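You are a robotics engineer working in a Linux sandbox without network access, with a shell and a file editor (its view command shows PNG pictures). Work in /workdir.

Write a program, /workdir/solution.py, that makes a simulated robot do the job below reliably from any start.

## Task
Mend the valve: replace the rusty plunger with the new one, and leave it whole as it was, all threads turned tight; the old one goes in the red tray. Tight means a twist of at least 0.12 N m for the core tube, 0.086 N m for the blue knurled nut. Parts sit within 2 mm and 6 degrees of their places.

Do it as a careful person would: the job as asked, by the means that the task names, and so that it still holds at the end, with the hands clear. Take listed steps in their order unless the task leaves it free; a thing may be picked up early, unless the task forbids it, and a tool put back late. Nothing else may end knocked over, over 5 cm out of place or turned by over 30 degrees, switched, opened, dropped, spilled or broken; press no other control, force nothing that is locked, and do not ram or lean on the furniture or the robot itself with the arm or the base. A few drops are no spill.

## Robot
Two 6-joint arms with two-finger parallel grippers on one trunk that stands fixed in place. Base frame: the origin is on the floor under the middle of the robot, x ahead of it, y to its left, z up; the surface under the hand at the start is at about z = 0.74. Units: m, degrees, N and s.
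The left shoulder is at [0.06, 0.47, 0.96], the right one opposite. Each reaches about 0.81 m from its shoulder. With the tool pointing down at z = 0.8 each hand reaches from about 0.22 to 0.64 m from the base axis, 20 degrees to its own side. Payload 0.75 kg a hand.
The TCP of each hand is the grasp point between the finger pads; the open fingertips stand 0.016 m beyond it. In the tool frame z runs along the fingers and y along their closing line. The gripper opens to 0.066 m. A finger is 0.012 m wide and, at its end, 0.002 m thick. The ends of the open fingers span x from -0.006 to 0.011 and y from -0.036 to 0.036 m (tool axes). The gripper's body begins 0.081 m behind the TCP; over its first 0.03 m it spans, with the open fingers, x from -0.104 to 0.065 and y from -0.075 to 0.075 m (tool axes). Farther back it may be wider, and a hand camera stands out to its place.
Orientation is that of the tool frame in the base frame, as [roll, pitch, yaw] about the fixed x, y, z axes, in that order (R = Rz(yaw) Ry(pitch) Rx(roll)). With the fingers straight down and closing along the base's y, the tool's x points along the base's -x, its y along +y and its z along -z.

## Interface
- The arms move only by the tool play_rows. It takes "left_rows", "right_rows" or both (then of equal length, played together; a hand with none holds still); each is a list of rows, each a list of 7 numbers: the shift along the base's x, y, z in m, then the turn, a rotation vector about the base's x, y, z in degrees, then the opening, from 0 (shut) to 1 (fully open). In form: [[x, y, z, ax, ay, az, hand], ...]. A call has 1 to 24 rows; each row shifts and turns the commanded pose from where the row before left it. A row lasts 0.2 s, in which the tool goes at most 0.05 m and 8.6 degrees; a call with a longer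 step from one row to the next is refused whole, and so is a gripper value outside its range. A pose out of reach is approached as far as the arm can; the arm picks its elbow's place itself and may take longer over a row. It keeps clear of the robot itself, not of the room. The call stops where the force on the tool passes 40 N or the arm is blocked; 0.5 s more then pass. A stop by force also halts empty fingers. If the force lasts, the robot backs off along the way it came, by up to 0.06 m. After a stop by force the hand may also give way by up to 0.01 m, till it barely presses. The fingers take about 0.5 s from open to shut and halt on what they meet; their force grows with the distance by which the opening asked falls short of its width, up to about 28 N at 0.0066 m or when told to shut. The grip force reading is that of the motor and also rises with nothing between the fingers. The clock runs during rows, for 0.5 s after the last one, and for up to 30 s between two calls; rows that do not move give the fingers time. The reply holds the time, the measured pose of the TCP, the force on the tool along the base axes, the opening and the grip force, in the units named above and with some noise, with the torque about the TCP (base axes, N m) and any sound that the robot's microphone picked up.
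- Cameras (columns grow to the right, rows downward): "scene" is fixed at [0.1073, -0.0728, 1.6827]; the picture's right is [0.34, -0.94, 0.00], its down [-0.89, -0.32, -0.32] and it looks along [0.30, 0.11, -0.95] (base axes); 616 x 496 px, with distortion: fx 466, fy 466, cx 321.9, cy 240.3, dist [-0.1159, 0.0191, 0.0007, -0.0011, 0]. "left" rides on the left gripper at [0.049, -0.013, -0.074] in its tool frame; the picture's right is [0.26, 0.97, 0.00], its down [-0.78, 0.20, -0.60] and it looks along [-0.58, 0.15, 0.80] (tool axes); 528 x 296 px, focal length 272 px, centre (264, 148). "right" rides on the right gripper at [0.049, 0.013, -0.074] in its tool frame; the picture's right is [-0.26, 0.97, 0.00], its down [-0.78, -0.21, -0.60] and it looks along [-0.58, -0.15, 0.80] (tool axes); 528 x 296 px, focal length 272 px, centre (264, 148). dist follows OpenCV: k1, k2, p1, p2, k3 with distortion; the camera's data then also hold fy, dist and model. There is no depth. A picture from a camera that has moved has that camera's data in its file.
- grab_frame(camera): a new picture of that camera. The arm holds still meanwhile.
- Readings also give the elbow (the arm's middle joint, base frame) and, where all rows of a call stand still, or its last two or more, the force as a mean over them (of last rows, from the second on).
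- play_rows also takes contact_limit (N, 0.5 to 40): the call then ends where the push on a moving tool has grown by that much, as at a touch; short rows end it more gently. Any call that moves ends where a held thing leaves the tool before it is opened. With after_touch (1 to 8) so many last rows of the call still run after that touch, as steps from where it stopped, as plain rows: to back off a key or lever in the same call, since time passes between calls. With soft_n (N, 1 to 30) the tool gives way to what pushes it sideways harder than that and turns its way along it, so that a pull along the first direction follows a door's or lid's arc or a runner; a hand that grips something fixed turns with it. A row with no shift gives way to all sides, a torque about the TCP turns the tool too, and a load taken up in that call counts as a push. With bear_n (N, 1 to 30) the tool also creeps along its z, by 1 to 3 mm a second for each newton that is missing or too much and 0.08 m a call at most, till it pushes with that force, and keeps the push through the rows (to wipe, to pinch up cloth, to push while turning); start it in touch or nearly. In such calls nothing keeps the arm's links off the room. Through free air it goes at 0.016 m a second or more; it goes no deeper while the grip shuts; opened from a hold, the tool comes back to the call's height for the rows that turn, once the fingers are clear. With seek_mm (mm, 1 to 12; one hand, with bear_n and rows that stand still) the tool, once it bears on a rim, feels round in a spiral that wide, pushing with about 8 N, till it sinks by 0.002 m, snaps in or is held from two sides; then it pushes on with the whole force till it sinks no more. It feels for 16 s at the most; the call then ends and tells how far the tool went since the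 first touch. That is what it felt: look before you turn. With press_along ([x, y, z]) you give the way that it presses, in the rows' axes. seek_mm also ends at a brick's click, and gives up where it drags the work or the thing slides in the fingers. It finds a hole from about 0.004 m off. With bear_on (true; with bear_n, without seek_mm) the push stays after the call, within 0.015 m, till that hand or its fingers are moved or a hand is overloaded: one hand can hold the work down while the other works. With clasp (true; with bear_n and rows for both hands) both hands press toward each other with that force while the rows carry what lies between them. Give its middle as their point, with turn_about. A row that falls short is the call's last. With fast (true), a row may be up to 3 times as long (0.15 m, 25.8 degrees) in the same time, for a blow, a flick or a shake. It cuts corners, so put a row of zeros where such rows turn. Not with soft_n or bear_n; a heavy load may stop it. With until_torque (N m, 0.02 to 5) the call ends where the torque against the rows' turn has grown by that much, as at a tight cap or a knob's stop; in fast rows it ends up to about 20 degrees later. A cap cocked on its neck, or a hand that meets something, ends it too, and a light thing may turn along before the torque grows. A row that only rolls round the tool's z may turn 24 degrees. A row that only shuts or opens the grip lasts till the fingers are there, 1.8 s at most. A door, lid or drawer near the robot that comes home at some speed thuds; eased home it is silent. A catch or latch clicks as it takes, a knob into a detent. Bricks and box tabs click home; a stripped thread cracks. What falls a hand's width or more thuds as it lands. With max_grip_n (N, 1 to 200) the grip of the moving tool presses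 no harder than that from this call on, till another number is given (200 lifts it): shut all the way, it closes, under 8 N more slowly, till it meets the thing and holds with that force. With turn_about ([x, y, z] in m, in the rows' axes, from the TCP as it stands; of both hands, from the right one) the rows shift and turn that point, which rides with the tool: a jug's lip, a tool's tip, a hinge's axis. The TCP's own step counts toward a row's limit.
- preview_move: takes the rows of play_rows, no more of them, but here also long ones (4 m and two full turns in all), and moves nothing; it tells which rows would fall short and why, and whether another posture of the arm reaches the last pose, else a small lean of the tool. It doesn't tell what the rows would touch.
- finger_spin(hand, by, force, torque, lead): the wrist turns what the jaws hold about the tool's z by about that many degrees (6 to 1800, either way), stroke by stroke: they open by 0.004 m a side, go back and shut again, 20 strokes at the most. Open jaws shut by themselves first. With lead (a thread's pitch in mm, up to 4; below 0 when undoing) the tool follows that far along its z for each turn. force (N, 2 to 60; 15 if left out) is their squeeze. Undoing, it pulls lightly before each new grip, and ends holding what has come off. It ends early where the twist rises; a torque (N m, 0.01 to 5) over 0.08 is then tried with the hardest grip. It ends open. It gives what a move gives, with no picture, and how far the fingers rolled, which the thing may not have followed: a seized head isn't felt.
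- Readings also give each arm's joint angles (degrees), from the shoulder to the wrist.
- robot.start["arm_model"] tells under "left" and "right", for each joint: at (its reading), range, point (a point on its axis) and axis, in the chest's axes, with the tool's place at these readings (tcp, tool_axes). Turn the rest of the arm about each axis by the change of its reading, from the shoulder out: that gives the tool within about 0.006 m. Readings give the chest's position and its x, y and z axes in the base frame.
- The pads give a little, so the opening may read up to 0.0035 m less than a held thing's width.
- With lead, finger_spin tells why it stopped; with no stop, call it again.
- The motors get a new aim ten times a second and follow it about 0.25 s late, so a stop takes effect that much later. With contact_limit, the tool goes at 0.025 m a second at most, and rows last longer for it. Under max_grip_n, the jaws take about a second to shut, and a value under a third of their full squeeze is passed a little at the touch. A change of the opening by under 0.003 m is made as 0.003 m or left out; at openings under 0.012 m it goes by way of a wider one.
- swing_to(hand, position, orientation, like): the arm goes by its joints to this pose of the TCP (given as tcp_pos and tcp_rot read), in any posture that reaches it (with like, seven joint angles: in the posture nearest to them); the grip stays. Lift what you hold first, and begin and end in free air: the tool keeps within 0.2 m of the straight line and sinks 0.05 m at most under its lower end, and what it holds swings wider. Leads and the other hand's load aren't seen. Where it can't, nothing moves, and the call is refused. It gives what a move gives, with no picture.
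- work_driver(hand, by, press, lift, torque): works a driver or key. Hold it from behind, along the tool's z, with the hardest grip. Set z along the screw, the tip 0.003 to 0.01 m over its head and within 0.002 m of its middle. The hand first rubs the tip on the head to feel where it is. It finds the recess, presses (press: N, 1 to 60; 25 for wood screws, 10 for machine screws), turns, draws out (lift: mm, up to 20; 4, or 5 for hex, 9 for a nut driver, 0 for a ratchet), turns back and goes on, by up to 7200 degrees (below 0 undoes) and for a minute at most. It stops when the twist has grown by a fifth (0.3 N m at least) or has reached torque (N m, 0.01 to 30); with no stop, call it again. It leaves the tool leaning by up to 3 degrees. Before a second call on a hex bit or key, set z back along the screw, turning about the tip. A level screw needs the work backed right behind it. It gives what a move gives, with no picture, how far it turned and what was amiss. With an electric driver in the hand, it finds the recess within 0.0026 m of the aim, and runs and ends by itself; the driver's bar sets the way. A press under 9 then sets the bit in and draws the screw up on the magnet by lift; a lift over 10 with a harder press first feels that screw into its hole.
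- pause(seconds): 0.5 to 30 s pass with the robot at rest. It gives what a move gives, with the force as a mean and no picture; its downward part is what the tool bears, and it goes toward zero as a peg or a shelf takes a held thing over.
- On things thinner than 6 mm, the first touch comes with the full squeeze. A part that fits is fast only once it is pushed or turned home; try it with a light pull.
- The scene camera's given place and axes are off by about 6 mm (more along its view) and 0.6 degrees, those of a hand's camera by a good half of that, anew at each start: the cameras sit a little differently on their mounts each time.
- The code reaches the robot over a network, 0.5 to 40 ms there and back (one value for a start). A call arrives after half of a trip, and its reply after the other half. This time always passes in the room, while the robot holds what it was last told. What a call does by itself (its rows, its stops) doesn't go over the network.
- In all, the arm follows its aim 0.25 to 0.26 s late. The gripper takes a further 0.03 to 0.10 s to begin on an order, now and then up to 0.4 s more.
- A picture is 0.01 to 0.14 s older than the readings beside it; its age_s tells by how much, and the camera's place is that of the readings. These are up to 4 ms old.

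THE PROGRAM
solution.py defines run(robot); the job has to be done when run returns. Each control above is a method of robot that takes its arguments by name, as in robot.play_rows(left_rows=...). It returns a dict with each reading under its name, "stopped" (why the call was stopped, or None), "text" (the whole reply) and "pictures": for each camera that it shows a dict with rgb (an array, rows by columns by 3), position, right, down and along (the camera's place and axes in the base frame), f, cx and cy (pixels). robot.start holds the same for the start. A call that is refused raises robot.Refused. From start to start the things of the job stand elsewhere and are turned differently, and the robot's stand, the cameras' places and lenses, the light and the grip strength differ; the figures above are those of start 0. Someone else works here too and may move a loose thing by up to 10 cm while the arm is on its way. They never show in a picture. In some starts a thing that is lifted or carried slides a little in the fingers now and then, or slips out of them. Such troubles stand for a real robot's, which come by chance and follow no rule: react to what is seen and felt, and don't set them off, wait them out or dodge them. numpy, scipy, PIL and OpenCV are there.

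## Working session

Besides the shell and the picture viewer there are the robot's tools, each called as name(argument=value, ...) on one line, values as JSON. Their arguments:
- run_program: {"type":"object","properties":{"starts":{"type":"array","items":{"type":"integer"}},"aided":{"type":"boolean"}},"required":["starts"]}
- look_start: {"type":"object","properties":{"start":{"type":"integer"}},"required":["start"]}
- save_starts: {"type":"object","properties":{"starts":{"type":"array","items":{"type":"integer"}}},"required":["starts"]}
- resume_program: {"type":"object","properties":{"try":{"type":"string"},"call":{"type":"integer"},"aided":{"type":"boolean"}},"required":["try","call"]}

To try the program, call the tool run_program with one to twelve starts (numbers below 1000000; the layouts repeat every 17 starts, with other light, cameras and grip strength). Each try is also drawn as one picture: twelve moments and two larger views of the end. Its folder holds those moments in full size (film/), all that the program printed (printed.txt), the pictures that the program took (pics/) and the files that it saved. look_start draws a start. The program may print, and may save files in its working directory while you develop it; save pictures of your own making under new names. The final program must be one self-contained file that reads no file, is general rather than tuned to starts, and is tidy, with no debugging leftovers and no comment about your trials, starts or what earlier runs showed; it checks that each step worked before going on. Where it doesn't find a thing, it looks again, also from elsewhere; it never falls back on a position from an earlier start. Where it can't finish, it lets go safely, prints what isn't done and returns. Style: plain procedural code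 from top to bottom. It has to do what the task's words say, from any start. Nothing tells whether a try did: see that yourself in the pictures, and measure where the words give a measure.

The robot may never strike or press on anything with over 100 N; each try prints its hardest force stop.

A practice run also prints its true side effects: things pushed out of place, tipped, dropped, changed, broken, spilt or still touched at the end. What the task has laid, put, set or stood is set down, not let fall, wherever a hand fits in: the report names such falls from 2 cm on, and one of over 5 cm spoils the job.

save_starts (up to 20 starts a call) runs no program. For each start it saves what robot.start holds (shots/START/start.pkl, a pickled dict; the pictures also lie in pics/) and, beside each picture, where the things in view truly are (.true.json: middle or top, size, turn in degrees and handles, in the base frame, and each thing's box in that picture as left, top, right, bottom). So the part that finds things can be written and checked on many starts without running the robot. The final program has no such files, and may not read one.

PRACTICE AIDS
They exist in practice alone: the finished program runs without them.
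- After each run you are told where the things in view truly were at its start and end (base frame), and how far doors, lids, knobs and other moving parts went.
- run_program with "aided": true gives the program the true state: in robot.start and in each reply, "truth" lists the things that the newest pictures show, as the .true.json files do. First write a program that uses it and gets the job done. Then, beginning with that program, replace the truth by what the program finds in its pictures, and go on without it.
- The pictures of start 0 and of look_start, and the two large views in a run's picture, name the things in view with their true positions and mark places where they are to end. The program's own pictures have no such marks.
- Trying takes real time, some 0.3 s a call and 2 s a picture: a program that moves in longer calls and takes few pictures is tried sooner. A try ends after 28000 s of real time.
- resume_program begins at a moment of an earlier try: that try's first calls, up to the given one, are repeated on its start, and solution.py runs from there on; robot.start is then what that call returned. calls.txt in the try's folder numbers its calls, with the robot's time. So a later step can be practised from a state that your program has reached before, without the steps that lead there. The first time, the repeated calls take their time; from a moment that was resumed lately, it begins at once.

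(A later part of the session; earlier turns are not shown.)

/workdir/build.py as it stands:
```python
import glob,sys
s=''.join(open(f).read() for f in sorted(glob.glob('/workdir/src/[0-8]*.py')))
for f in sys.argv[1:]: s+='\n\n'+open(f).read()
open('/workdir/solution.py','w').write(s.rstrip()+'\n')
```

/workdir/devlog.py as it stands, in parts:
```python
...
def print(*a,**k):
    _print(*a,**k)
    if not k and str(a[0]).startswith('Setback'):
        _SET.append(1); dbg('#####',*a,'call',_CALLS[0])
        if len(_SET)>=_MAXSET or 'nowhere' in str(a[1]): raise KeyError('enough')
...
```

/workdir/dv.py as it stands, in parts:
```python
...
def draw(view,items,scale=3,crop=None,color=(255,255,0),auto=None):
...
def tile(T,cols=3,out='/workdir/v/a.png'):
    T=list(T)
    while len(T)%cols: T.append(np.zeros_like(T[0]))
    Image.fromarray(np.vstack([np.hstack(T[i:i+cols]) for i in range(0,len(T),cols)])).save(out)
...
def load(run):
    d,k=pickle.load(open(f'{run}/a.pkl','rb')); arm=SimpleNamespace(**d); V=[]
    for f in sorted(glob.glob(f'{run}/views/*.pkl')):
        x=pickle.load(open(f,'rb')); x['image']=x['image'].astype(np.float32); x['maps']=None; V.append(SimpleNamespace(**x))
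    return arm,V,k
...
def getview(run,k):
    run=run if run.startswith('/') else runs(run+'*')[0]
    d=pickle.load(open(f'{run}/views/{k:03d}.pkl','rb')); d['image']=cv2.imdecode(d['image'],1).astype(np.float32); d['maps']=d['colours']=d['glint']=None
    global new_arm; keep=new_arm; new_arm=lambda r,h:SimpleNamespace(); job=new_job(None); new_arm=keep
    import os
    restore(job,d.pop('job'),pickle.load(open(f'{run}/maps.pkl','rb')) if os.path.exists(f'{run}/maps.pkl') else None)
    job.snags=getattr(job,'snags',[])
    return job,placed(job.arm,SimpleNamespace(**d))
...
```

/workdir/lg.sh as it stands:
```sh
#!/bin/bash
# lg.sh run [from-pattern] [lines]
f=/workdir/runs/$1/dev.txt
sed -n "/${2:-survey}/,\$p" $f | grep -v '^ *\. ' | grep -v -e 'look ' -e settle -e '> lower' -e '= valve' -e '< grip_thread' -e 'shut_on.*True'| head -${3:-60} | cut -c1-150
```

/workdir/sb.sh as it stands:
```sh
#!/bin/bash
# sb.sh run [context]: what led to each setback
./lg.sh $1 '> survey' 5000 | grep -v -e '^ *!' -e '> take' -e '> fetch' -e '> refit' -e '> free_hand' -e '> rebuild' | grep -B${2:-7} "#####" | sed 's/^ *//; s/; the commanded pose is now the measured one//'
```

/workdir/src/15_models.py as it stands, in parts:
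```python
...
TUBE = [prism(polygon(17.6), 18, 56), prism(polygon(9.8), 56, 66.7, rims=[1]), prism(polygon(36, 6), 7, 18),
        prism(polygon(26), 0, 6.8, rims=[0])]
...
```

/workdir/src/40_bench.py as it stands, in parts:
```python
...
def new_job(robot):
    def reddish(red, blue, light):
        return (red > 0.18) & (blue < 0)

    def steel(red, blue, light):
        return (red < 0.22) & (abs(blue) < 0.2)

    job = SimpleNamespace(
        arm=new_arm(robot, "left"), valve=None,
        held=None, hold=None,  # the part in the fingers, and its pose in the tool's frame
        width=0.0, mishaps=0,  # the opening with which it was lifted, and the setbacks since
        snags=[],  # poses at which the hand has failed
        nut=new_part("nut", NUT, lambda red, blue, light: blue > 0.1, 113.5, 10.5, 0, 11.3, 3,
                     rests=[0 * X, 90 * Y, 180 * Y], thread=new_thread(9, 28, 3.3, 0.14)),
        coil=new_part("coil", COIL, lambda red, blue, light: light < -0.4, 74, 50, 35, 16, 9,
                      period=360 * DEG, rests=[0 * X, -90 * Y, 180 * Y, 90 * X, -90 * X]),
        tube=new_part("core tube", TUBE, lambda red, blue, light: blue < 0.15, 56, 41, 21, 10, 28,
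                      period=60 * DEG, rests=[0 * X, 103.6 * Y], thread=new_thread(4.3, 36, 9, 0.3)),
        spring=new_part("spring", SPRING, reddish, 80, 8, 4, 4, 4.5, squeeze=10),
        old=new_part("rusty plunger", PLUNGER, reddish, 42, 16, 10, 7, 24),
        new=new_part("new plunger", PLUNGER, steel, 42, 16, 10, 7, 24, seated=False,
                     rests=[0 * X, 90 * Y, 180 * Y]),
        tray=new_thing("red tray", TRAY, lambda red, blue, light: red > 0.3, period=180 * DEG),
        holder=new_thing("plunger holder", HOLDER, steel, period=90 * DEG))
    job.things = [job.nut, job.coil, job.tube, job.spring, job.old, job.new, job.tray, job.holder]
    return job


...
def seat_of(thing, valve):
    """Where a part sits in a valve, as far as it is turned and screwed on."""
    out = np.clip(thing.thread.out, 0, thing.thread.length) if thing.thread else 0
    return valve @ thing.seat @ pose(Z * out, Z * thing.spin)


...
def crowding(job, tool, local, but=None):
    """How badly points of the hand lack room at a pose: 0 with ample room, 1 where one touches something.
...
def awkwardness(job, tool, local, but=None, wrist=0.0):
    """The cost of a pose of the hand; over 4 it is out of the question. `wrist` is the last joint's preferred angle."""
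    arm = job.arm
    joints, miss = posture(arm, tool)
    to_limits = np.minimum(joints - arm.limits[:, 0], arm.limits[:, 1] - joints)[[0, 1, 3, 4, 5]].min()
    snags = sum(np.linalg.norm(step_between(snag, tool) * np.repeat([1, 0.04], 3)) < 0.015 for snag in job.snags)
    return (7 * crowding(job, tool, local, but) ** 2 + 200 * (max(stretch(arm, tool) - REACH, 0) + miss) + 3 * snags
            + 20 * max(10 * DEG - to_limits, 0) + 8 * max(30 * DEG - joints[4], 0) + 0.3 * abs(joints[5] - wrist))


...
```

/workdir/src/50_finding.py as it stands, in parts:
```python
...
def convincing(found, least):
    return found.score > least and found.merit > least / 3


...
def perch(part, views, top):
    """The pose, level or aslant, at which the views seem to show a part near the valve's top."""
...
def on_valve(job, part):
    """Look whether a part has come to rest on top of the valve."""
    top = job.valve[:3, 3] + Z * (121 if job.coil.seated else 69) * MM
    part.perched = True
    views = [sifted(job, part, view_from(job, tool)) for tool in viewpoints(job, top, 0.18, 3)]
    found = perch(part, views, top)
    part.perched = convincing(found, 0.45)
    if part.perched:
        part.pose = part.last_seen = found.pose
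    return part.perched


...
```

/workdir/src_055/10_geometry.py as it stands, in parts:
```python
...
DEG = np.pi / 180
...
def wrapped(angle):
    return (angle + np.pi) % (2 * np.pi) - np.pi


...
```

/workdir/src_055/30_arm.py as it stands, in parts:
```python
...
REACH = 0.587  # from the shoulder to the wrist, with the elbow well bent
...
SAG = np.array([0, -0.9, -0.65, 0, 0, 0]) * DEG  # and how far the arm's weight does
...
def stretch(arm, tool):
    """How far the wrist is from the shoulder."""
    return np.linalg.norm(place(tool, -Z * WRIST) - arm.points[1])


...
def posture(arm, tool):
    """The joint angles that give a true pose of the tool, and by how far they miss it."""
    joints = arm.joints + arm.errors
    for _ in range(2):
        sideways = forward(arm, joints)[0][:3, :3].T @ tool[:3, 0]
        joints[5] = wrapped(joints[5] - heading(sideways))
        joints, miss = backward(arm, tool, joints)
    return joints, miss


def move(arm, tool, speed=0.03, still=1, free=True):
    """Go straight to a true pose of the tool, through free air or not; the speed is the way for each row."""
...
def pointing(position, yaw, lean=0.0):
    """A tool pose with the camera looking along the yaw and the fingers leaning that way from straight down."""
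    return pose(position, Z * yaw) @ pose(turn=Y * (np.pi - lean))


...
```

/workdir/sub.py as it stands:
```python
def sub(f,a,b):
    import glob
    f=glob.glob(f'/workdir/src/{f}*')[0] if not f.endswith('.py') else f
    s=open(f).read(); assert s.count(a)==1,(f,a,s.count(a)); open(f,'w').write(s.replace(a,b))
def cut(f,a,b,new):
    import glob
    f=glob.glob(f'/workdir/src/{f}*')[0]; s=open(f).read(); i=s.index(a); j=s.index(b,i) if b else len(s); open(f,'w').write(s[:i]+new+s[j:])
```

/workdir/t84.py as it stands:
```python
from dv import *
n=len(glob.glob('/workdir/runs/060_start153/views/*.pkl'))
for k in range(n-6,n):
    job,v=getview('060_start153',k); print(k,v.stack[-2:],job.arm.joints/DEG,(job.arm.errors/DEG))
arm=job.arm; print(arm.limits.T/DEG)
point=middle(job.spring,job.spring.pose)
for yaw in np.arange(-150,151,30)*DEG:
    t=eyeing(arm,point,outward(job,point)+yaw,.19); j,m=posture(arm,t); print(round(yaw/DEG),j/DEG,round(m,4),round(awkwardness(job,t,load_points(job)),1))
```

View /workdir/runs/060_start146/film.png

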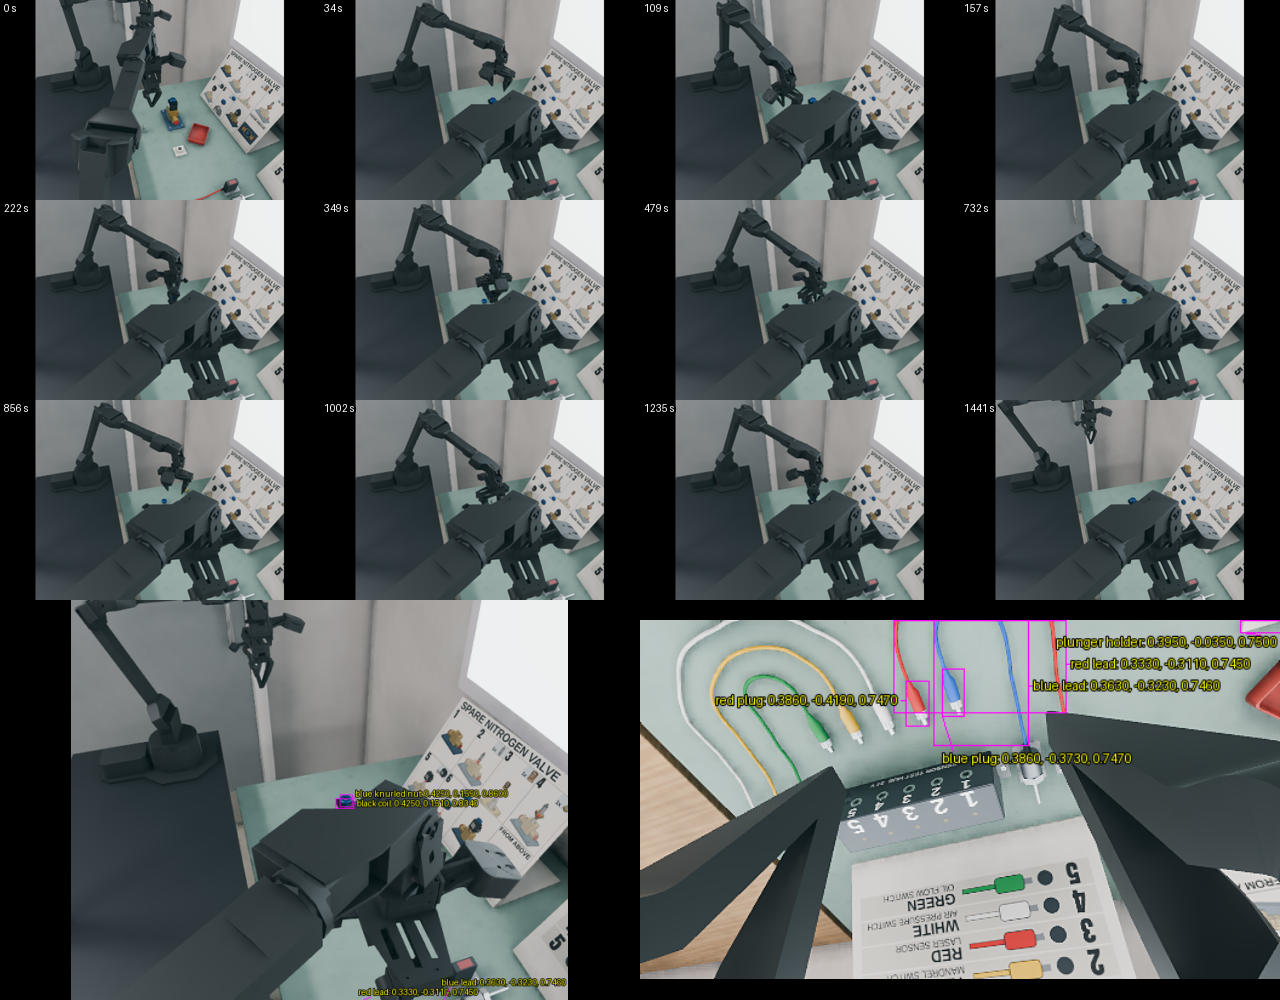

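```bash
cd /workdir; python - <<'E'
import pickle; t=pickle.load(open('runs/060_start146/truth.pkl','rb')); print(t['rusty plunger'].get('centre'),t['red tray'].get('centre'))
from sub import *
sub('30','''    """The joint angles that give a true pose of the tool, and by how far they miss it."""
    joints = arm.joints + arm.errors
    for _ in range(2):
''','''    """The joint angles that give a true pose of the tool with the wrist bent the usual way, and how far they miss."""
    joints = arm.joints + arm.errors
    for _ in range(3):
        if joints[4] < 0:
            joints[3:5] = wrapped(joints[3] + np.pi), -joints[4]
''')
sub('40','''    return (7 * crowding(job, tool, local, but) ** 2 + 200 * (max(stretch(arm, tool) - REACH, 0) + miss) + 3 * snags
            + 20 * max(10 * DEG - to_limits, 0) + 8 * max(30 * DEG - joints[4], 0) + 0.3 * abs(joints[5] - wrist))''','''    strain = 20 * max(10 * DEG - to_limits, 0) + 8 * max(30 * DEG - joints[4], abs(joints[3]) - 110 * DEG, 0)
    return (7 * crowding(job, tool, local, but) ** 2 + 200 * (max(stretch(arm, tool) - REACH, 0) + miss) + 3 * snags
            + strain + 0.3 * abs(joints[5] - wrist))''')
sub('50','''    found = perch(part, views, top)
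    part.perched = convincing(found, 0.45)
''','''    found = perch(part, views, top) if views else None
    part.perched = found is not None and convincing(found, 0.45)
''')
E
python t84.py | tail -12
cat > t86.py <<'E'
from dv import *
# posture() from every extreme posture to ordinary poses, and move()'s own path between them
import time
job,v=getview('060_start153',66); arm=job.arm; rng=np.random.default_rng(0); bad=n=flip=0
def rnd():
    while True:
        p=np.array([rng.uniform(.24,.55),rng.uniform(-.1,.4),rng.uniform(.78,.95)]); t=pointing(p,rng.uniform(-3.14,3.14),rng.uniform(-55,55)*DEG*(rng.random()<.8))
        arm.joints=np.radians([40,40,70,0,70,0.]); j,m=posture(arm,t)
        if m<1e-4 and stretch(arm,t)<REACH and j[4]>22*DEG and abs(j[3])<120*DEG and abs(j[5])<165*DEG: return t,j
def drive(a,aims,*x,**k): drive.aims=aims
import dv; dv.drive=drive; dv.learn_aim=lambda a:None
for i in range(1500):
    (a,ja),(b,jb)=rnd(),rnd(); arm.joints=ja-arm.errors; arm.aim=arm.joints+SAG; arm.tool=a
    j,m=posture(arm,b); n+=1
    if m>1e-4 or abs(j-jb).max()>.02: bad+=1; print('posture',ja/DEG,jb/DEG,j/DEG,m)
    move(arm,b); e=drive.aims[-1]-SAG+arm.errors; A=np.array(drive.aims)
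    if abs(e-jb).max()>.05: flip+=1; print('move',(ja/DEG).round(),(jb/DEG).round(),(e/DEG).round())
print(n,bad,flip)
E
python t86.py | tail -30
```

```text
[0.505, 0.017, 0.767] [0.504, 0.019, 0.752]
 [ 175.   70.  178.  175.  126.  175.]]
-150 [  26.46   52.55   48.55   -0.03   78.87 -153.04] 0.0 0.8
-120 [  25.22   47.6    58.04   -0.05   74.34 -124.27] 0.0 0.7
-90 [ 25.04  42.64  67.43  -0.06  69.94 -94.45] 0.0 0.5
-60 [ 26.1   38.69  74.79  -0.05  66.55 -63.39] 0.0 0.3
-30 [ 28.2   36.49  78.83  -0.03  64.72 -31.3 ] 0.0 0.2
0 [30.71 36.48 78.85 -0.01 64.72  1.21] 0.0 0.0
30 [32.82 38.66 74.83  0.02 66.55 33.3 ] 0.0 0.2
60 [33.88 42.6  67.49  0.04 69.93 64.36] 0.0 0.3
90 [33.71 47.56 58.12  0.04 74.32 94.19] 0.0 0.5
120 [ 32.48  52.51  48.62   0.03  78.85 122.96] 0.0 0.6
150 [ 30.55  55.9   42.05   0.01  82.02 151.04] 0.0 0.8
move [ 11.   8. 133.  98.  28.  55.] [ 77.  15. 114. -49.  83. -46.] [ 74.  14. 112. 134. -82. -46.]
move [  -2.   26.  114.   38.   69. -144.] [  63.   17.  149. -109.   49.  -16.] [ 51.  11. 161. 175.  46. -16.]
move [  -8.   16.  143.   54.   61. -157.] [ 49.  26. 105. -75.  49. -63.] [ 35.  16. 124. 175.  21. -63.]
move [-11.  14. 163. 106.  44.   4.] [ 57.  28.  90. -30. 101. -36.] [  57.   29.   90.  150. -101.  -36.]
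move [  22.   42.   97.   41.   75. -143.] [ 74.   7. 137. -98.  24. -55.] [ 63.   4. 141. 175.  13. -55.]
1500 0 5
```

```bash
cd /workdir; python build.py devlog.py drops.py; rm -rf src_061; cp -r src src_061
```

```text
(no output)
```

run_program(starts=[153,155,156,157,158,161,163,164,165,169,170,179], aided=true)

```text
start 153: the program ran to its end; ended at 1550 s after 1154 calls; force stops 0; side effects: none; picture: runs/061_start153/film.png
truly, at the start (base frame, m): new plunger middle [0.305, -0.085, 0.763], turned 8.0 degrees; black coil middle [0.425, 0.101, 0.834], turned -90.0 degrees; core tube middle [0.425, 0.105, 0.83], turned -90.0 degrees; blue knurled nut middle [0.425, 0.105, 0.86], turned -90.0 degrees; reject tray top [0.524, 0.091, 0.744], turned 9.0 degrees; plunger holder middle [0.395, -0.085, 0.75], turned -90.0 degrees; red tray middle [0.524, 0.091, 0.752], turned 9.0 degrees; red lead middle [0.333, -0.361, 0.745]; blue lead middle [0.363, -0.373, 0.746]; blue plug middle [0.386, -0.423, 0.747], turned -90.0 degrees; valve leaflet middle [0.727, 0.028, 0.873], turned -96.0 degrees
truly, at the end (base frame, m): black coil middle [0.425, 0.101, 0.834], turned -90.0 degrees; core tube middle [0.425, 0.105, 0.83], turned 16.0 degrees; blue knurled nut middle [0.425, 0.105, 0.86], turned -64.0 degrees; rusty plunger middle [0.527, 0.087, 0.767], turned -95.0 degrees; reject tray top [0.524, 0.091, 0.744], turned 9.0 degrees; red lead middle [0.333, -0.361, 0.745]; blue lead middle [0.363, -0.373, 0.746]; blue plug middle [0.386, -0.423, 0.747], turned -90.0 degrees; red plug middle [0.386, -0.469, 0.747], turned -90.0 degrees; plunger holder middle [0.395, -0.085, 0.75], turned -90.0 degrees
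Setback: induced drop of spring in park/is_clear
Setback: induced drop of rusty plunger in take/draw_up
The valve is mended.

start 155: the program ran to its end; ended at 1397 s after 1042 calls; force stops 0; side effects: none; picture: runs/061_start155/film.png
truly, at the start (base frame, m): new plunger middle [0.322, -0.046, 0.763], turned 172.0 degrees; black coil middle [0.375, 0.201, 0.834], turned -90.0 degrees; core tube middle [0.375, 0.205, 0.83], turned -90.0 degrees; blue knurled nut middle [0.375, 0.205, 0.86], turned -90.0 degrees; reject tray top [0.448, 0.064, 0.744], turned 149.0 degrees; plunger holder middle [0.345, 0.015, 0.75], turned -90.0 degrees; red tray middle [0.448, 0.064, 0.752], turned 149.0 degrees; red lead middle [0.283, -0.261, 0.745]; blue lead middle [0.313, -0.273, 0.746]; valve leaflet middle [0.666, 0.244, 0.873], turned -81.0 degrees; blue plug middle [0.336, -0.323, 0.747], turned -90.0 degrees
truly, at the end (base frame, m): black coil middle [0.375, 0.201, 0.834], turned -89.0 degrees; core tube middle [0.375, 0.205, 0.83], turned 27.0 degrees; blue knurled nut middle [0.375, 0.205, 0.86], turned -27.0 degrees; blue plug middle [0.336, -0.323, 0.747], turned -90.0 degrees; red plug middle [0.336, -0.369, 0.747], turned -90.0 degrees; blue lead middle [0.313, -0.273, 0.746]; red lead middle [0.283, -0.261, 0.745]
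Setback: induced drop of coil in put_down/lower
The valve is mended.

start 156: the program ran to its end; ended at 1395 s after 1031 calls; force stops 0; side effects: none; picture: runs/061_start156/film.png
truly, at the start (base frame, m): new plunger middle [0.307, 0.199, 0.763], turned 118.0 degrees; black coil middle [0.375, 0.201, 0.834], turned -90.0 degrees; core tube middle [0.375, 0.205, 0.83], turned -90.0 degrees; blue knurled nut middle [0.375, 0.205, 0.86], turned -90.0 degrees; reject tray top [0.446, 0.058, 0.744], turned 113.0 degrees; plunger holder middle [0.345, 0.015, 0.75], turned -90.0 degrees; red tray middle [0.446, 0.058, 0.752], turned 113.0 degrees; red lead middle [0.283, -0.261, 0.745]; blue lead middle [0.313, -0.273, 0.746]; blue plug middle [0.336, -0.323, 0.747], turned -90.0 degrees; valve leaflet middle [0.678, 0.197, 0.873], turned -99.0 degrees
truly, at the end (base frame, m): black coil middle [0.375, 0.201, 0.834], turned -89.0 degrees; core tube middle [0.375, 0.205, 0.83], turned 12.0 degrees; blue knurled nut middle [0.375, 0.205, 0.86], turned -52.0 degrees; rusty plunger middle [0.448, 0.056, 0.767], turned -89.0 degrees; reject tray top [0.446, 0.058, 0.744], turned 113.0 degrees; blue plug middle [0.336, -0.323, 0.747], turned -90.0 degrees; red plug middle [0.336, -0.369, 0.747], turned -90.0 degrees; blue lead middle [0.313, -0.273, 0.746]; red lead middle [0.283, -0.261, 0.745]
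Setback: induced drop of coil in take/draw_up
Setback: stopped in row 2 (left hand): the held thing left the tool; the commanded pose is now the measured one
Setback: induced drop of spring in park/put_down
The valve is mended.

start 157: the program ran to its end; ended at 2016 s after 1335 calls; force stops 0; side effects: none; picture: runs/061_start157/film.png
truly, at the start (base frame, m): new plunger middle [0.396, 0.103, 0.763], turned -76.0 degrees; black coil middle [0.425, 0.201, 0.834], turned -90.0 degrees; core tube middle [0.425, 0.205, 0.83], turned -90.0 degrees; blue knurled nut middle [0.425, 0.205, 0.86], turned -90.0 degrees; reject tray top [0.515, 0.015, 0.744], turned -90.0 degrees; plunger holder middle [0.395, 0.015, 0.75], turned -90.0 degrees; red tray middle [0.515, 0.015, 0.752], turned -90.0 degrees; red lead middle [0.333, -0.261, 0.745]; blue lead middle [0.363, -0.273, 0.746]
truly, at the end (base frame, m): black coil middle [0.425, 0.201, 0.834], turned -89.0 degrees; core tube middle [0.425, 0.205, 0.83], turned 117.0 degrees; blue knurled nut middle [0.425, 0.205, 0.86], turned -30.0 degrees; rusty plunger middle [0.514, 0.014, 0.751], turned 149.0 degrees; reject tray top [0.515, 0.015, 0.744], turned -90.0 degrees; red lead middle [0.333, -0.261, 0.745]; blue plug middle [0.386, -0.323, 0.747], turned -90.0 degrees; blue lead middle [0.363, -0.273, 0.746]; red plug middle [0.386, -0.369, 0.747], turned -90.0 degrees
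Setback: the spring isn't in its place
Setback: induced drop of rusty plunger in discard
Setback: induced drop of spring in park/is_clear
Setback: stopped in row 5 (left hand): the held thing left the tool; the commanded pose is now the measured one
The valve is mended.

start 158: the program ran to its end; ended at 1823 s after 1307 calls; force stops 3, the hardest at 61 N; side effects: none; picture: runs/061_start158/film.png
truly, at the start (base frame, m): new plunger middle [0.349, 0.132, 0.771], turned 76.0 degrees; black coil middle [0.37, 0.16, 0.834], turned -45.0 degrees; core tube middle [0.368, 0.163, 0.83], turned -45.0 degrees; blue knurled nut middle [0.368, 0.163, 0.86], turned -45.0 degrees; reject tray top [0.53, 0.074, 0.744], turned 128.0 degrees; plunger holder middle [0.481, 0.007, 0.75], turned -45.0 degrees; valve leaflet middle [0.558, 0.388, 0.873], turned -31.0 degrees; red tray middle [0.53, 0.074, 0.752], turned 128.0 degrees
truly, at the end (base frame, m): black coil middle [0.37, 0.16, 0.834], turned -45.0 degrees; core tube middle [0.368, 0.163, 0.83], turned 14.0 degrees; blue knurled nut middle [0.368, 0.163, 0.86], turned 7.0 degrees; rusty plunger middle [0.531, 0.073, 0.767], turned -52.0 degrees; reject tray top [0.53, 0.074, 0.744], turned 128.0 degrees; valve leaflet middle [0.558, 0.388, 0.873], turned -31.0 degrees
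Setback: stopped in row 2 (left hand): the held thing left the tool; the commanded pose is now the measured one
Setback: stopped in row 8 (left hand): the force on the tool passed its limit at 50 N (the readings are from after the stop); the commanded pose is now the measured one
Setback: stopped in row 6 (left hand): the held thing left the tool; the commanded pose is now the measured one
Setback: stopped in row 7 (left hand): the force on the tool passed its limit at 61 N (the readings are from after the stop); the commanded pose is now the measured one
Setback: stopped in row 8 (left hand): the force on the tool passed its limit at 56 N (the readings are from after the stop); the commanded pose is now the measured one
Setback: induced drop of new plunger in park/is_clear
The valve is mended.

start 161: the program ran to its end; ended at 2236 s after 1439 calls; force stops 0; side effects: none; picture: runs/061_start161/film.png
truly, at the start (base frame, m): new plunger middle [0.434, 0.077, 0.763], turned 122.0 degrees; black coil middle [0.375, 0.151, 0.834], turned -90.0 degrees; core tube middle [0.375, 0.155, 0.83], turned -90.0 degrees; blue knurled nut middle [0.375, 0.155, 0.86], turned -90.0 degrees; reject tray top [0.465, -0.035, 0.744], turned -90.0 degrees; plunger holder middle [0.345, -0.035, 0.75], turned -90.0 degrees; red tray middle [0.465, -0.035, 0.752], turned -90.0 degrees; red lead middle [0.283, -0.311, 0.745]; blue lead middle [0.313, -0.323, 0.746]; blue plug middle [0.336, -0.373, 0.747], turned -90.0 degrees
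truly, at the end (base frame, m): black coil middle [0.375, 0.151, 0.834], turned -90.0 degrees; core tube middle [0.375, 0.155, 0.83], turned 26.0 degrees; blue knurled nut middle [0.375, 0.155, 0.86], turned 103.0 degrees; rusty plunger middle [0.469, -0.037, 0.767], turned -121.0 degrees; reject tray top [0.465, -0.035, 0.744], turned -90.0 degrees; blue lead middle [0.313, -0.323, 0.746]; red lead middle [0.283, -0.311, 0.745]; blue plug middle [0.336, -0.373, 0.747], turned -90.0 degrees; red plug middle [0.336, -0.419, 0.747], turned -90.0 degrees; plunger holder middle [0.345, -0.035, 0.75], turned -90.0 degrees
Setback: induced drop of nut in park/put_down
Setback: induced drop of coil in refit/insert
Setback: the nut is not where it was
The valve is mended.

start 163: the program ran to its end; ended at 908 s after 548 calls; force stops 0; side effects: none; picture: runs/061_start163/film.png
truly, at the start (base frame, m): new plunger middle [0.277, 0.113, 0.763], turned 133.0 degrees; black coil middle [0.425, 0.151, 0.834], turned -90.0 degrees; core tube middle [0.425, 0.155, 0.83], turned -90.0 degrees; blue knurled nut middle [0.425, 0.155, 0.86], turned -90.0 degrees; reject tray top [0.504, 0.019, 0.744], turned -129.0 degrees; plunger holder middle [0.395, -0.035, 0.75], turned -90.0 degrees; red tray middle [0.504, 0.019, 0.752], turned -129.0 degrees; red lead middle [0.333, -0.311, 0.745]; blue lead middle [0.363, -0.323, 0.746]
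truly, at the end (base frame, m): new plunger middle [0.277, 0.113, 0.763], turned 133.0 degrees; plunger spring middle [0.432, 0.167, 0.81], turned -99.0 degrees; black coil middle [0.344, 0.291, 0.759], turned -24.0 degrees; core tube middle [0.306, 0.217, 0.774], turned -134.0 degrees; blue knurled nut middle [0.425, 0.289, 0.747], turned -175.0 degrees; rusty plunger middle [0.425, 0.155, 0.805], turned -88.0 degrees; reject tray top [0.504, 0.019, 0.744], turned -129.0 degrees; plunger holder middle [0.395, -0.035, 0.75], turned -90.0 degrees; red tray middle [0.504, 0.019, 0.752], turned -129.0 degrees; red lead middle [0.333, -0.311, 0.745]; blue lead middle [0.363, -0.323, 0.746]; blue plug middle [0.386, -0.373, 0.747], turned -90.0 degrees; red plug middle [0.386, -0.419, 0.747], turned -90.0 degrees
Setback: induced drop of coil in park/is_clear
Setback: induced drop of spring in park/is_clear
Setback: the spring is nowhere to be seen

start 164: the program ran to its end; ended at 1518 s after 1085 calls; force stops 0; side effects: none; picture: runs/061_start164/film.png
truly, at the start (base frame, m): new plunger middle [0.456, 0.086, 0.763], turned -62.0 degrees; black coil middle [0.375, 0.051, 0.834], turned -90.0 degrees; core tube middle [0.375, 0.055, 0.83], turned -90.0 degrees; blue knurled nut middle [0.375, 0.055, 0.86], turned -90.0 degrees; reject tray top [0.449, -0.067, 0.744], turned 91.0 degrees; plunger holder middle [0.345, -0.135, 0.75], turned -90.0 degrees; red tray middle [0.449, -0.067, 0.752], turned 91.0 degrees
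truly, at the end (base frame, m): black coil middle [0.375, 0.052, 0.834], turned -89.0 degrees; core tube middle [0.375, 0.055, 0.83], turned 11.0 degrees; blue knurled nut middle [0.375, 0.055, 0.86], turned -62.0 degrees; rusty plunger middle [0.451, -0.068, 0.767], turned -49.0 degrees; reject tray top [0.449, -0.067, 0.744], turned 91.0 degrees; red lead middle [0.283, -0.411, 0.745]; blue lead middle [0.313, -0.423, 0.746]; blue plug middle [0.336, -0.473, 0.747], turned -90.0 degrees; red plug middle [0.336, -0.519, 0.747], turned -90.0 degrees; plunger holder middle [0.345, -0.135, 0.75], turned -90.0 degrees; red tray middle [0.449, -0.067, 0.752], turned 91.0 degrees
Setback: induced drop of core tube in refit/insert
The valve is mended.

start 165: the program ran to its end; ended at 1848 s after 1295 calls; force stops 0; side effects: none; picture: runs/061_start165/film.png
truly, at the start (base frame, m): new plunger middle [0.358, 0.293, 0.747], turned -89.0 degrees; black coil middle [0.425, 0.251, 0.834], turned -90.0 degrees; core tube middle [0.425, 0.255, 0.83], turned -90.0 degrees; blue knurled nut middle [0.425, 0.255, 0.86], turned -90.0 degrees; reject tray top [0.491, 0.087, 0.744], turned 96.0 degrees; plunger holder middle [0.395, 0.065, 0.75], turned -90.0 degrees; red tray middle [0.491, 0.087, 0.752], turned 96.0 degrees; red lead middle [0.333, -0.211, 0.745]; blue lead middle [0.363, -0.223, 0.746]; blue plug middle [0.386, -0.273, 0.747], turned -90.0 degrees; red plug middle [0.386, -0.319, 0.747], turned -90.0 degrees
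truly, at the end (base frame, m): black coil middle [0.425, 0.252, 0.834], turned -90.0 degrees; core tube middle [0.425, 0.255, 0.83], turned 29.0 degrees; blue knurled nut middle [0.425, 0.255, 0.86], turned -86.0 degrees; rusty plunger middle [0.491, 0.086, 0.767], turned 173.0 degrees; reject tray top [0.491, 0.087, 0.744], turned 96.0 degrees; red plug middle [0.386, -0.319, 0.747], turned -90.0 degrees; blue plug middle [0.386, -0.273, 0.747], turned -90.0 degrees; blue lead middle [0.363, -0.223, 0.746]; red lead middle [0.333, -0.211, 0.745]
Setback: induced drop of rusty plunger in discard
Setback: induced drop of new plunger in park/is_clear
Setback: the coil is not where it was
The valve is mended.

start 169: the program ran to its end; ended at 1595 s after 1142 calls; force stops 0; side effects: none; picture: runs/061_start169/film.png
truly, at the start (base frame, m): new plunger middle [0.397, 0.223, 0.747], turned -45.0 degrees; black coil middle [0.37, 0.16, 0.834], turned -45.0 degrees; core tube middle [0.368, 0.163, 0.83], turned -45.0 degrees; blue knurled nut middle [0.368, 0.163, 0.86], turned -45.0 degrees; reject tray top [0.51, 0.122, 0.744], turned -93.0 degrees; plunger holder middle [0.481, 0.007, 0.75], turned -45.0 degrees; red tray middle [0.51, 0.122, 0.752], turned -93.0 degrees; valve leaflet middle [0.591, 0.382, 0.873], turned -42.0 degrees; red lead middle [0.632, -0.232, 0.745]
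truly, at the end (base frame, m): black coil middle [0.37, 0.16, 0.834], turned -45.0 degrees; core tube middle [0.368, 0.163, 0.83], turned 88.0 degrees; blue knurled nut middle [0.368, 0.163, 0.86], turned -94.0 degrees; rusty plunger middle [0.512, 0.121, 0.767], turned -45.0 degrees; reject tray top [0.51, 0.122, 0.744], turned -94.0 degrees; valve leaflet middle [0.591, 0.382, 0.873], turned -42.0 degrees
Setback: induced drop of coil in refit/insert
The valve is mended.

start 170: the program ran to its end; ended at 1618 s after 1151 calls; force stops 0; side effects: none; picture: runs/061_start170/film.png
truly, at the start (base frame, m): new plunger middle [0.305, -0.085, 0.763], turned 8.0 degrees; black coil middle [0.425, 0.101, 0.834], turned -90.0 degrees; core tube middle [0.425, 0.105, 0.83], turned -90.0 degrees; blue knurled nut middle [0.425, 0.105, 0.86], turned -90.0 degrees; reject tray top [0.524, 0.091, 0.744], turned 9.0 degrees; plunger holder middle [0.395, -0.085, 0.75], turned -90.0 degrees; red tray middle [0.524, 0.091, 0.752], turned 9.0 degrees; red lead middle [0.333, -0.361, 0.745]; blue lead middle [0.363, -0.373, 0.746]
truly, at the end (base frame, m): black coil middle [0.425, 0.102, 0.834], turned -90.0 degrees; core tube middle [0.425, 0.105, 0.83], turned 131.0 degrees; blue knurled nut middle [0.425, 0.105, 0.86], turned -62.0 degrees; rusty plunger middle [0.525, 0.089, 0.767], turned -77.0 degrees; reject tray top [0.524, 0.091, 0.744], turned 9.0 degrees; red lead middle [0.333, -0.361, 0.745]; blue lead middle [0.363, -0.373, 0.746]; blue plug middle [0.386, -0.423, 0.747], turned -90.0 degrees; red plug middle [0.386, -0.469, 0.747], turned -90.0 degrees; plunger holder middle [0.395, -0.085, 0.75], turned -90.0 degrees
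Setback: induced drop of core tube in park/put_down
Setback: induced drop of spring in park/is_clear
The valve is mended.

start 179: the program ran to its end; ended at 1912 s after 1283 calls; force stops 1, the hardest at 53 N; side effects: worn plunger was dropped, not set down; picture: runs/061_start179/film.png
truly, at the start (base frame, m): new plunger middle [0.358, 0.055, 0.763], turned -42.0 degrees; black coil middle [0.425, 0.001, 0.834], turned -90.0 degrees; core tube middle [0.425, 0.005, 0.83], turned -90.0 degrees; blue knurled nut middle [0.425, 0.005, 0.86], turned -90.0 degrees; reject tray top [0.508, -0.123, 0.744], turned 121.0 degrees; plunger holder middle [0.395, -0.185, 0.75], turned -90.0 degrees; red tray middle [0.508, -0.123, 0.752], turned 121.0 degrees; red lead middle [0.333, -0.461, 0.745]; valve leaflet middle [0.74, -0.074, 0.873], turned -83.0 degrees; blue lead middle [0.363, -0.473, 0.746]
truly, at the end (base frame, m): black coil middle [0.425, 0.002, 0.834], turned -90.0 degrees; core tube middle [0.425, 0.005, 0.83], turned -104.0 degrees; blue knurled nut middle [0.425, 0.005, 0.86], turned -146.0 degrees; rusty plunger middle [0.5, -0.104, 0.767], turned -106.0 degrees; reject tray top [0.508, -0.123, 0.744], turned 121.0 degrees; red lead middle [0.333, -0.461, 0.745]; blue lead middle [0.363, -0.473, 0.746]; plunger holder middle [0.395, -0.185, 0.75], turned -90.0 degrees; blue plug middle [0.386, -0.523, 0.747], turned -90.0 degrees; red plug middle [0.386, -0.569, 0.747], turned -90.0 degrees; red tray middle [0.508, -0.123, 0.752], turned 121.0 degrees
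Setback: induced drop of spring in park/is_clear
Setback: induced drop of rusty plunger in discard/put_down
Setback: the spring is not where it was
Setback: stopped in row 3 (left hand): the force on the tool passed its limit at 53 N (the readings are from after the stop); the commanded pose is now the measured one
Setback: stopped in row 2 (left hand): the arm was blocked (hand on something outside); the commanded pose is now the measured one
Setback: stopped in row 4 (left hand): the held thing left the tool; the commanded pose is now the measured one
The valve is mended.
```

```bash
cd /workdir; ./sb.sh 061_start158 14 | cut -c1-140; echo; grep -B7 "passed its limit" runs/061_start158/dev.txt | grep -v '^ *!' | sed 's/^ *//' | cut -c1-130
```

```text
> unscrew core tube call 241
> grip_thread core tube -2.793 call 241
< lower 0.0001946
= match fit 0.62 m0.00 n291 <[356.8 160.4 794.9] z[  1   0 100] y-165>
> grip_thread core tube -2.793 call 279
= match fit 0.60 m0.00 n291 <[356.7 160.4 796.2] z[  1   0 100] y-156>
> grip_thread core tube -2.793 call 289
= match fit 0.65 m0.00 n291 <[356.7 160.2 797.7] z[  1   0 100] y-156>
= comes_off  -> False
> grip_thread core tube -2.793 call 301
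= match fit 0.64 m0.00 n291 <[356.5 160.3 798.7] z[  1   0 100] y-158>
= comes_off  -> True
> draw_up <[357.1 160.2 825.4] z[   0    0 -100] y-66> 0.045 call 315
> park  call 328
##### Setback: stopped in row 2 (left hand): the held thing left the tool call 329
> strip  call 333
> in_valve core tube 0.5 call 333
= match fit 0.25 m0.00 n167 <[355.8 161.4 799.6] z[  0   0 100] y-117>
= match fit 0.21 m0.00 n156 <[357.4 160.8 798.9] z[  0   0 100] y-112>
= match fit 0.71 m0.00 n155 <[356.5 160.4 799.3] z[  0   0 100] y-99>
< in_valve True
> unscrew core tube call 344
> grip_thread core tube -2.793 call 344
< lower -0.0006541
= match fit 0.67 m0.00 n293 <[356.8 160.2 799.4] z[  1   0 100] y-40>
##### Setback: stopped in row 8 (left hand): the force on the tool passed its limit at 50 N (the readings are from after the stop); the comm
> strip  call 375
> unscrew core tube call 375
> grip_thread core tube -2.793 call 375
< lower -0.0004431
= match fit 0.67 m0.00 n295 <[356.7 160.4 799.5] z[  1   0 100] y14>
##### Setback: stopped in row 6 (left hand): the held thing left the tool call 399
> strip  call 402
> unscrew core tube call 402
> grip_thread core tube -2.793 call 402
< lower -0.0009325
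= match fit 0.68 m0.00 n295 <[356.6 160.4 799.7] z[  1   0 100] y74>
##### Setback: stopped in row 7 (left hand): the force on the tool passed its limit at 61 N (the readings are from after the stop); the comm
> strip  call 430
> unscrew core tube call 430
> grip_thread core tube -2.793 call 430
< lower 0.0004327
= match fit 0.65 m0.00 n292 <[356.6 160.5 799.6] z[  1   0 100] y124>
##### Setback: stopped in row 8 (left hand): the force on the tool passed its limit at 56 N (the readings are from after the stop); the comm
--
= hold rusty plunger True <[ 7.   0.1 39. ] z[-16   0 -99] y0> chg [-0.3  0.1 -0.1  0.1 -1.  -0. ]
= convincing fit 0.77 m0.75 n103 <[517.7  71.9 738.7] z[  0  -1 100] y128> 0.26 -> True
> put_down <[517.7  71.9 743.2] z[  0   0 100] y135> call 603
< lower 0.006847
= convincing fit 0.69 m0.31 n103 <[519.2  70.4 743.3] z[  0   0 100] y136> 0.26 -> True
= best_hold new plunger 0 -> (5.202, <[ 0.7  0.  40.1] z[ 10   0 -99] y45>)
> shift new plunger call 626
= best_hold new plunger -> (1.808, <[-6.1  0.  39.1] z[ 34   0 -94] y47>)
> grasp new plunger <[-6.1  0.  39.1] z[ 34   0 -94] y47> call 626
= convincing fit 0.59 m0.40 n74 <[337.7 129.1 746.2] z[  0   0 100] y-0> 0.26 -> True
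= convincing fit 0.55 m0.36 n89 <[337.1 129.2 746.2] z[  0   1 100] y-1> 0.26 -> True
< lower -0.0003808
< grasp <[-5.6  0.5 38.3] z[ 34   0 -94] y47>
> park  call 648
##### Setback: induced drop of new plunger in park/is_clear call 651

.  567.3 [356.9 161.  825. ] tilt [0.2 0.5] q6 -144 F [-4.1, 4.5, 0.2] Tz -0.02 op 0.054 0.1  
.  568.4 [356.7 159.7 825.1] tilt [-0.2  0.4] q6 -143 F [-3.5, 3.1, 0.3] Tz 0.05 op 0.054 0.2  
= settle <[356.9 160.1 824.6] z[   0    0 -100] y-10> -> True
.  569.6 [357.1 160.  824.9] tilt [-0.1  0.3] q6 -144 F [-1.8, 2.1, 2.7] Tz 0.07 op 0.0355 29.0  
.  570.5 [357.1 160.  824.9] tilt [-0.1  0.3] q6 -144 F [-1.9, 2.3, 4.0] Tz 0.09 op 0.0355 28.5  
= shut_on core tube 0.036 -> True
< grip_thread <[356.9 160.1 799.6] z[  0   0 100] y-40>
.  572.5 [351. 182. 825.] tilt [-2.3  4.4] q6 -32 F [-0.3, -0.1, 0.7] Tz 0.08 op 0.0076 29.2 stopped in row 8 (left hand): the for
##### Setback: stopped in row 8 (left hand): the force on the tool passed its limit at 50 N (the readings are from after the stop)
--
.  636.8 [354.  158.9 823.8] tilt [-0.5 -0.1] q6 -151 F [-2.9, 3.7, 0.6] Tz -0.07 op 0.054 0.0  stops so far: 1, the hardest at 50
.  638.0 [357.1 160.1 823.8] tilt [0.4 0.3] q6 -150 F [-3.5, 2.9, 0.1] Tz 0.06 op 0.054 0.1  stops so far: 1, the hardest at 50 N
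= settle <[356.7 160.3 824.6] z[   0    0 -100] y-16> -> True
.  639.1 [357.  160.  823.8] tilt [0.3 0.3] q6 -150 F [-4.8, 2.7, -0.5] Tz 0.03 op 0.0355 29.4  stops so far: 1, the hardest at 50
.  640.0 [357.1 160.  823.8] tilt [0.3 0.3] q6 -150 F [-4.7, 4.2, 0.5] Tz -0.02 op 0.0355 29.2  stops so far: 1, the hardest at 50
= shut_on core tube 0.036 -> True
< grip_thread <[356.7 160.3 799.6] z[  0   0 100] y74>
.  641.9 [357.5 188.8 825.1] tilt [-1.4  3.7] q6 -48 F [-3.1, 4.0, 1.3] Tz 0.02 op 0.0 22.4 stopped in row 7 (left hand): the forc
##### Setback: stopped in row 7 (left hand): the force on the tool passed its limit at 61 N (the readings are from after the stop)
--
= match fit 0.65 m0.00 n292 <[356.6 160.5 799.6] z[  1   0 100] y124>
.  670.0 [356.8 160.8 824.2] tilt [0.6 0.6] q6 -160 F [-0.9, 0.8, 0.9] Tz 0.05 op 0.054 0.0  stops so far: 2, the hardest at 61 N
= settle <[356.6 160.4 824.5] z[   0    0 -100] y-26> -> True
.  671.1 [356.6 160.4 824.1] tilt [0.7 0.6] q6 -160 F [0.3, 1.6, 2.0] Tz -0.01 op 0.0354 28.7  stops so far: 2, the hardest at 61 
.  672.0 [356.6 160.4 824.1] tilt [0.7 0.6] q6 -160 F [-0.7, 1.6, 4.2] Tz 0.0 op 0.0354 29.0  stops so far: 2, the hardest at 61 N
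= shut_on core tube 0.036 -> True
< grip_thread <[356.6 160.4 799.5] z[  0   0 100] y124>
.  674.1 [355.5 188.8 825.1] tilt [-0.6  3.1] q6 -41 F [-4.7, 3.1, 0.7] Tz 0.05 op 0.0 22.7 stopped in row 8 (left hand): the forc
##### Setback: stopped in row 8 (left hand): the force on the tool passed its limit at 56 N (the readings are from after the stop)
```

```bash
cd /workdir; ./lg.sh 061_start179 '#####.*induced drop of rusty' 24 | sed 's/^ *//'; ./sb.sh 061_start179 10 | cut -c1-140 | tail -34; echo; grep -B7 "passed its limit" runs/061_start179/dev.txt | grep -v '^ *!' | sed 's/^ *//' | cut -c1-130 | head -10
```

```text
##### Setback: induced drop of rusty plunger in discard/put_down call 506
> free_hand  call 506
> discard  call 510
> hunt rusty plunger call 510
> recognise rusty plunger call 524
= leads rusty plunger -> fit 0.68 m0.36 n199 <[ 485.2 -115.7  742.1] z[  0   0 100] y7>
> examine rusty plunger call 524
= leads rusty plunger -> fit 0.71 m0.43 n224 <[ 484.9 -115.4  742.5] z[  0   0 100] y7> | fit 0.25 m-0.19 n53 <[ 743.9 -347.8  738.2] z[  0   
= convincing fit 0.71 m0.43 n224 <[ 484.9 -115.4  742.5] z[  0   0 100] y7> 0.39 -> True
< examine True
< recognise True
< hunt True
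= best_hold rusty plunger -> (21.76, <[26.1  0.  31.4] z[-77   0 -64] y90>)
= best_hold rusty plunger -> (15.94, <[26.1  0.  31.4] z[-77   0 -64] y90>)
= best_hold rusty plunger -> (37.05, <[26.1  0.  31.4] z[-77   0 -64] y90>)
> rebuild  call 535
> refit new plunger call 535
> fetch new plunger 0 call 535
= best_hold new plunger 0 -> (0.8747, <[ 6.5  0.  40.1] z[-10   0 -99] y120>)
> take new plunger <[ 6.5  0.  40.1] z[-10   0 -99] y120> call 535
> grasp new plunger <[ 6.5  0.  40.1] z[-10   0 -99] y120> call 535
= convincing fit 0.53 m0.23 n95 <[345.6  47.  737.8] z[  0   0 100] y-8> 0.26 -> True
= convincing fit 0.52 m0.24 n113 <[345.7  46.9 737.9] z[ -1   0 100] y-10> 0.26 -> True
< lower 0.0001816
= hold rusty plunger True <[22.8  0.  32.6] z[-70   0 -72] y79> chg [-1.2  0.  -0.7  0.  -0.7 -0. ]
= convincing fit 0.50 m0.38 n96 <[ 492.8 -133.8  737.5] z[  0  -1 100] y121> 0.26 -> True
> put_down <[ 481.4 -115.   742.2] z[  0   0 100] y75> call 501
##### Setback: induced drop of rusty plunger in discard/put_down call 506
--
= hold new plunger True <[ 5.6  0.2 39. ] z[-10   0 -99] y120> chg [-0.8  0.2 -1.1  0.1 -0.6 -0. ]
= hold new plunger True <[ 5.7  0.1 38.7] z[ -10    0 -100] y120> chg [ 0.1 -0.  -0.4  0.  -0.2 -0. ]
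< lower 0.0005969
> in_valve new plunger 0.4 call 586
= match fit 0.63 m0.00 n43 <[411.9  -4.4 780.3] z[  0   0 100] y-0>
< in_valve True
= best_hold spring 0 -> (1.377, <[ 4.5  0.  20.7] z[-10   0 -99] y120>)
> grasp spring <[ 4.5  0.  20.7] z[-10   0 -99] y120> call 591
= convincing fit 0.76 m0.55 n40 <[306.7 212.5 738.5] z[  0   0 100] y-4> 0.26 -> True
= convincing fit 0.06 m0.00 n72 <[307.4 212.5 738.5] z[  0   0 100] y-3> 0.26 -> False
##### Setback: the spring is not where it was call 599
--
= comes_off  -> False
> tighten core tube call 745
> grip_thread core tube 2.793 call 745
< lower -0.004108
= match fit 0.63 m0.00 n396 <[412.1  -4.7 798. ] z[  0  -1 100] y57>
> stroke_in core tube False call 772
> grip_thread core tube 2.793 call 780
= match fit 0.64 m0.00 n345 <[412.1  -4.7 797.1] z[  0  -1 100] y56>
> stroke_in core tube False call 789
> grip_thread core tube 2.793 call 807
##### Setback: stopped in row 3 (left hand): the force on the tool passed its limit at 53 N (the readings are from after the stop); the comm
> tighten core tube call 810
> grip_thread core tube 2.793 call 810
< lower -0.0002722
= match fit 0.64 m0.00 n354 <[412.1  -4.5 796.1] z[  0  -1 100] y87>
##### Setback: stopped in row 2 (left hand): the arm was blocked (hand on something outside) call 830
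##### Setback: stopped in row 4 (left hand): the held thing left the tool call 831

.  1278.7 [411.8  -5.1 821.4] tilt [ 0.6 -1. ] q6 -142 F [-7.7, 10.0, 0.2] Tz 0.1 op 0.0355 32.5  
.  1279.6 [411.8  -5.2 821.3] tilt [ 0.6 -0.9] q6 -149 F [0.0, -1.2, 3.0] Tz 0.06 op 0.0355 32.9  
.  1280.5 [411.8  -5.2 821.3] tilt [ 0.6 -1. ] q6 -156 F [-4.3, 6.6, 0.4] Tz 0.09 op 0.0355 32.5  
.  1281.5 [411.8  -5.1 821.2] tilt [ 0.6 -1. ] q6 -160 F [3.6, -5.1, 3.7] Tz 0.09 op 0.0355 32.9  
.  1282.6 [411.8  -5.1 821.3] tilt [ 0.4 -0.8] q6 -159 F [-7.6, 9.4, 0.0] Tz 0.07 op 0.0355 32.8  
.  1283.7 [411.5  -5.9 821.1] tilt [ 0.4 -1. ] q6 -160 F [-0.6, 0.6, 0.0] Tz 0.06 op 0.0544 0.1  
> grip_thread core tube 2.793 call 807
.  1290.2 [418.3  28.3 817.9] tilt [-2.1  4.7] q6 -13 F [1.8, -3.2, 0.8] Tz 0.05 op 0.0544 0.0 stopped in row 3 (left hand): the f
##### Setback: stopped in row 3 (left hand): the force on the tool passed its limit at 53 N (the readings are from after the stop)
```

```bash
cd /workdir; grep -n "look \|####\|comes_off\|> grip_thread\|> park\|> in_valve" runs/061_start158/dev.txt | sed -n '/call 328/,+36p' | sed 's/  */ /g' | cut -c1-90 | tr '\n' ';'; echo; for r in 060_start160 060_start148; do echo $r;  ./sb.sh $r 5 | grep -B5 "left the tool" | cut -c1-110 | head -24; done; cat > t87.py <<'E'
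from dv import *
import sys
T=[]
for k in map(int,sys.argv[2:]):
    job,v=getview(sys.argv[1],k); fr=seat_of(job.tube,job.valve); t=v.truth.get('core tube'); print(k,v.stack[-2:],t and (t['centre'],t.get('tilt'),t.get('turn')), v.truth.get('plunger spring',{}).get('centre'))
    w=SimpleNamespace(**vars(v)); im=draw(v,[(TUBE[2:3],fr)],2.6,auto=(400,420),color=(0,0,0)); cv2.putText(im,str(k),(3,14),0,.5,(255,255,0),1); T.append(im)
tile(T,4)
E
```

```text
445: > park call 328;450:##### Setback: stopped in row 2 (left hand): the held thing left the tool; the command;457: > in_valve core tube 0.5 call 333;461: look 34 call 338;466: look 35 call 341;471: look 36 call 344;476: > grip_thread core tube -2.793 call 344;500: look 37 call 367;513:##### Setback: stopped in row 8 (left hand): the force on the tool passed its limit at;520: > grip_thread core tube -2.793 call 375;539: look 38 call 392;554:##### Setback: stopped in row 6 (left hand): the held thing left the tool; the command;561: > grip_thread core tube -2.793 call 402;583: look 39 call 422;596:##### Setback: stopped in row 7 (left hand): the force on the tool passed its limit at;603: > grip_thread core tube -2.793 call 430;623: look 40 call 448;635:##### Setback: stopped in row 8 (left hand): the force on the tool passed its limit at;642: > grip_thread core tube -2.793 call 455;663: look 41 call 474;680: = comes_off -> True;696: > park call 499;700: look 42 call 504;728: look 43 call 527;730: > in_valve spring 0.4 call 527;735: look 44 call 532;747: look 45 call 537;770: > park call 552;774: look 46 call 556;798: look 47 call 575;811: look 48 call 581;840: look 49 call 603;868: look 50 call 626;882: look 51 call 631;888: look 52 call 636;907: > park call 648;915:##### Setback: induced drop of new plunger in park/is_clear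 call 651;
060_start160
= comes_off  -> False
> grip_thread core tube -2.793 call 300
= match fit 0.74 m0.00 n334 <[370.   54.1 798.3] z[  1   0 100] y-166>
= comes_off  -> True
> draw_up <[369.7  53.6 826.4] z[  -1    0 -100] y-75> 0.045 call 312
##### Setback: stopped in row 3 (left hand): the held thing left the tool call 315
--
< in_valve True
> unscrew core tube call 328
> grip_thread core tube -2.793 call 328
< lower -0.0008427
= match fit 0.75 m0.00 n337 <[369.8  54.3 799.1] z[  1   0 100] y-117>
##### Setback: stopped in row 5 (left hand): the held thing left the tool call 354
> strip  call 357
> unscrew core tube call 357
> grip_thread core tube -2.793 call 357
< lower 0.0004643
= match fit 0.73 m0.00 n333 <[369.8  54.2 799.3] z[  1  -1 100] y-112>
##### Setback: stopped in row 6 (left hand): the held thing left the tool call 384
060_start148
< in_valve True
> unscrew core tube call 349
> grip_thread core tube -2.793 call 349
< lower 0.00042
= match fit 0.76 m0.00 n325 <[429.9 253.7 802. ] z[  1   0 100] y-150>
##### Setback: stopped in row 6 (left hand): the held thing left the tool call 375
##### Setback: stopped in row 1 (left hand): the held thing left the tool call 376
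```

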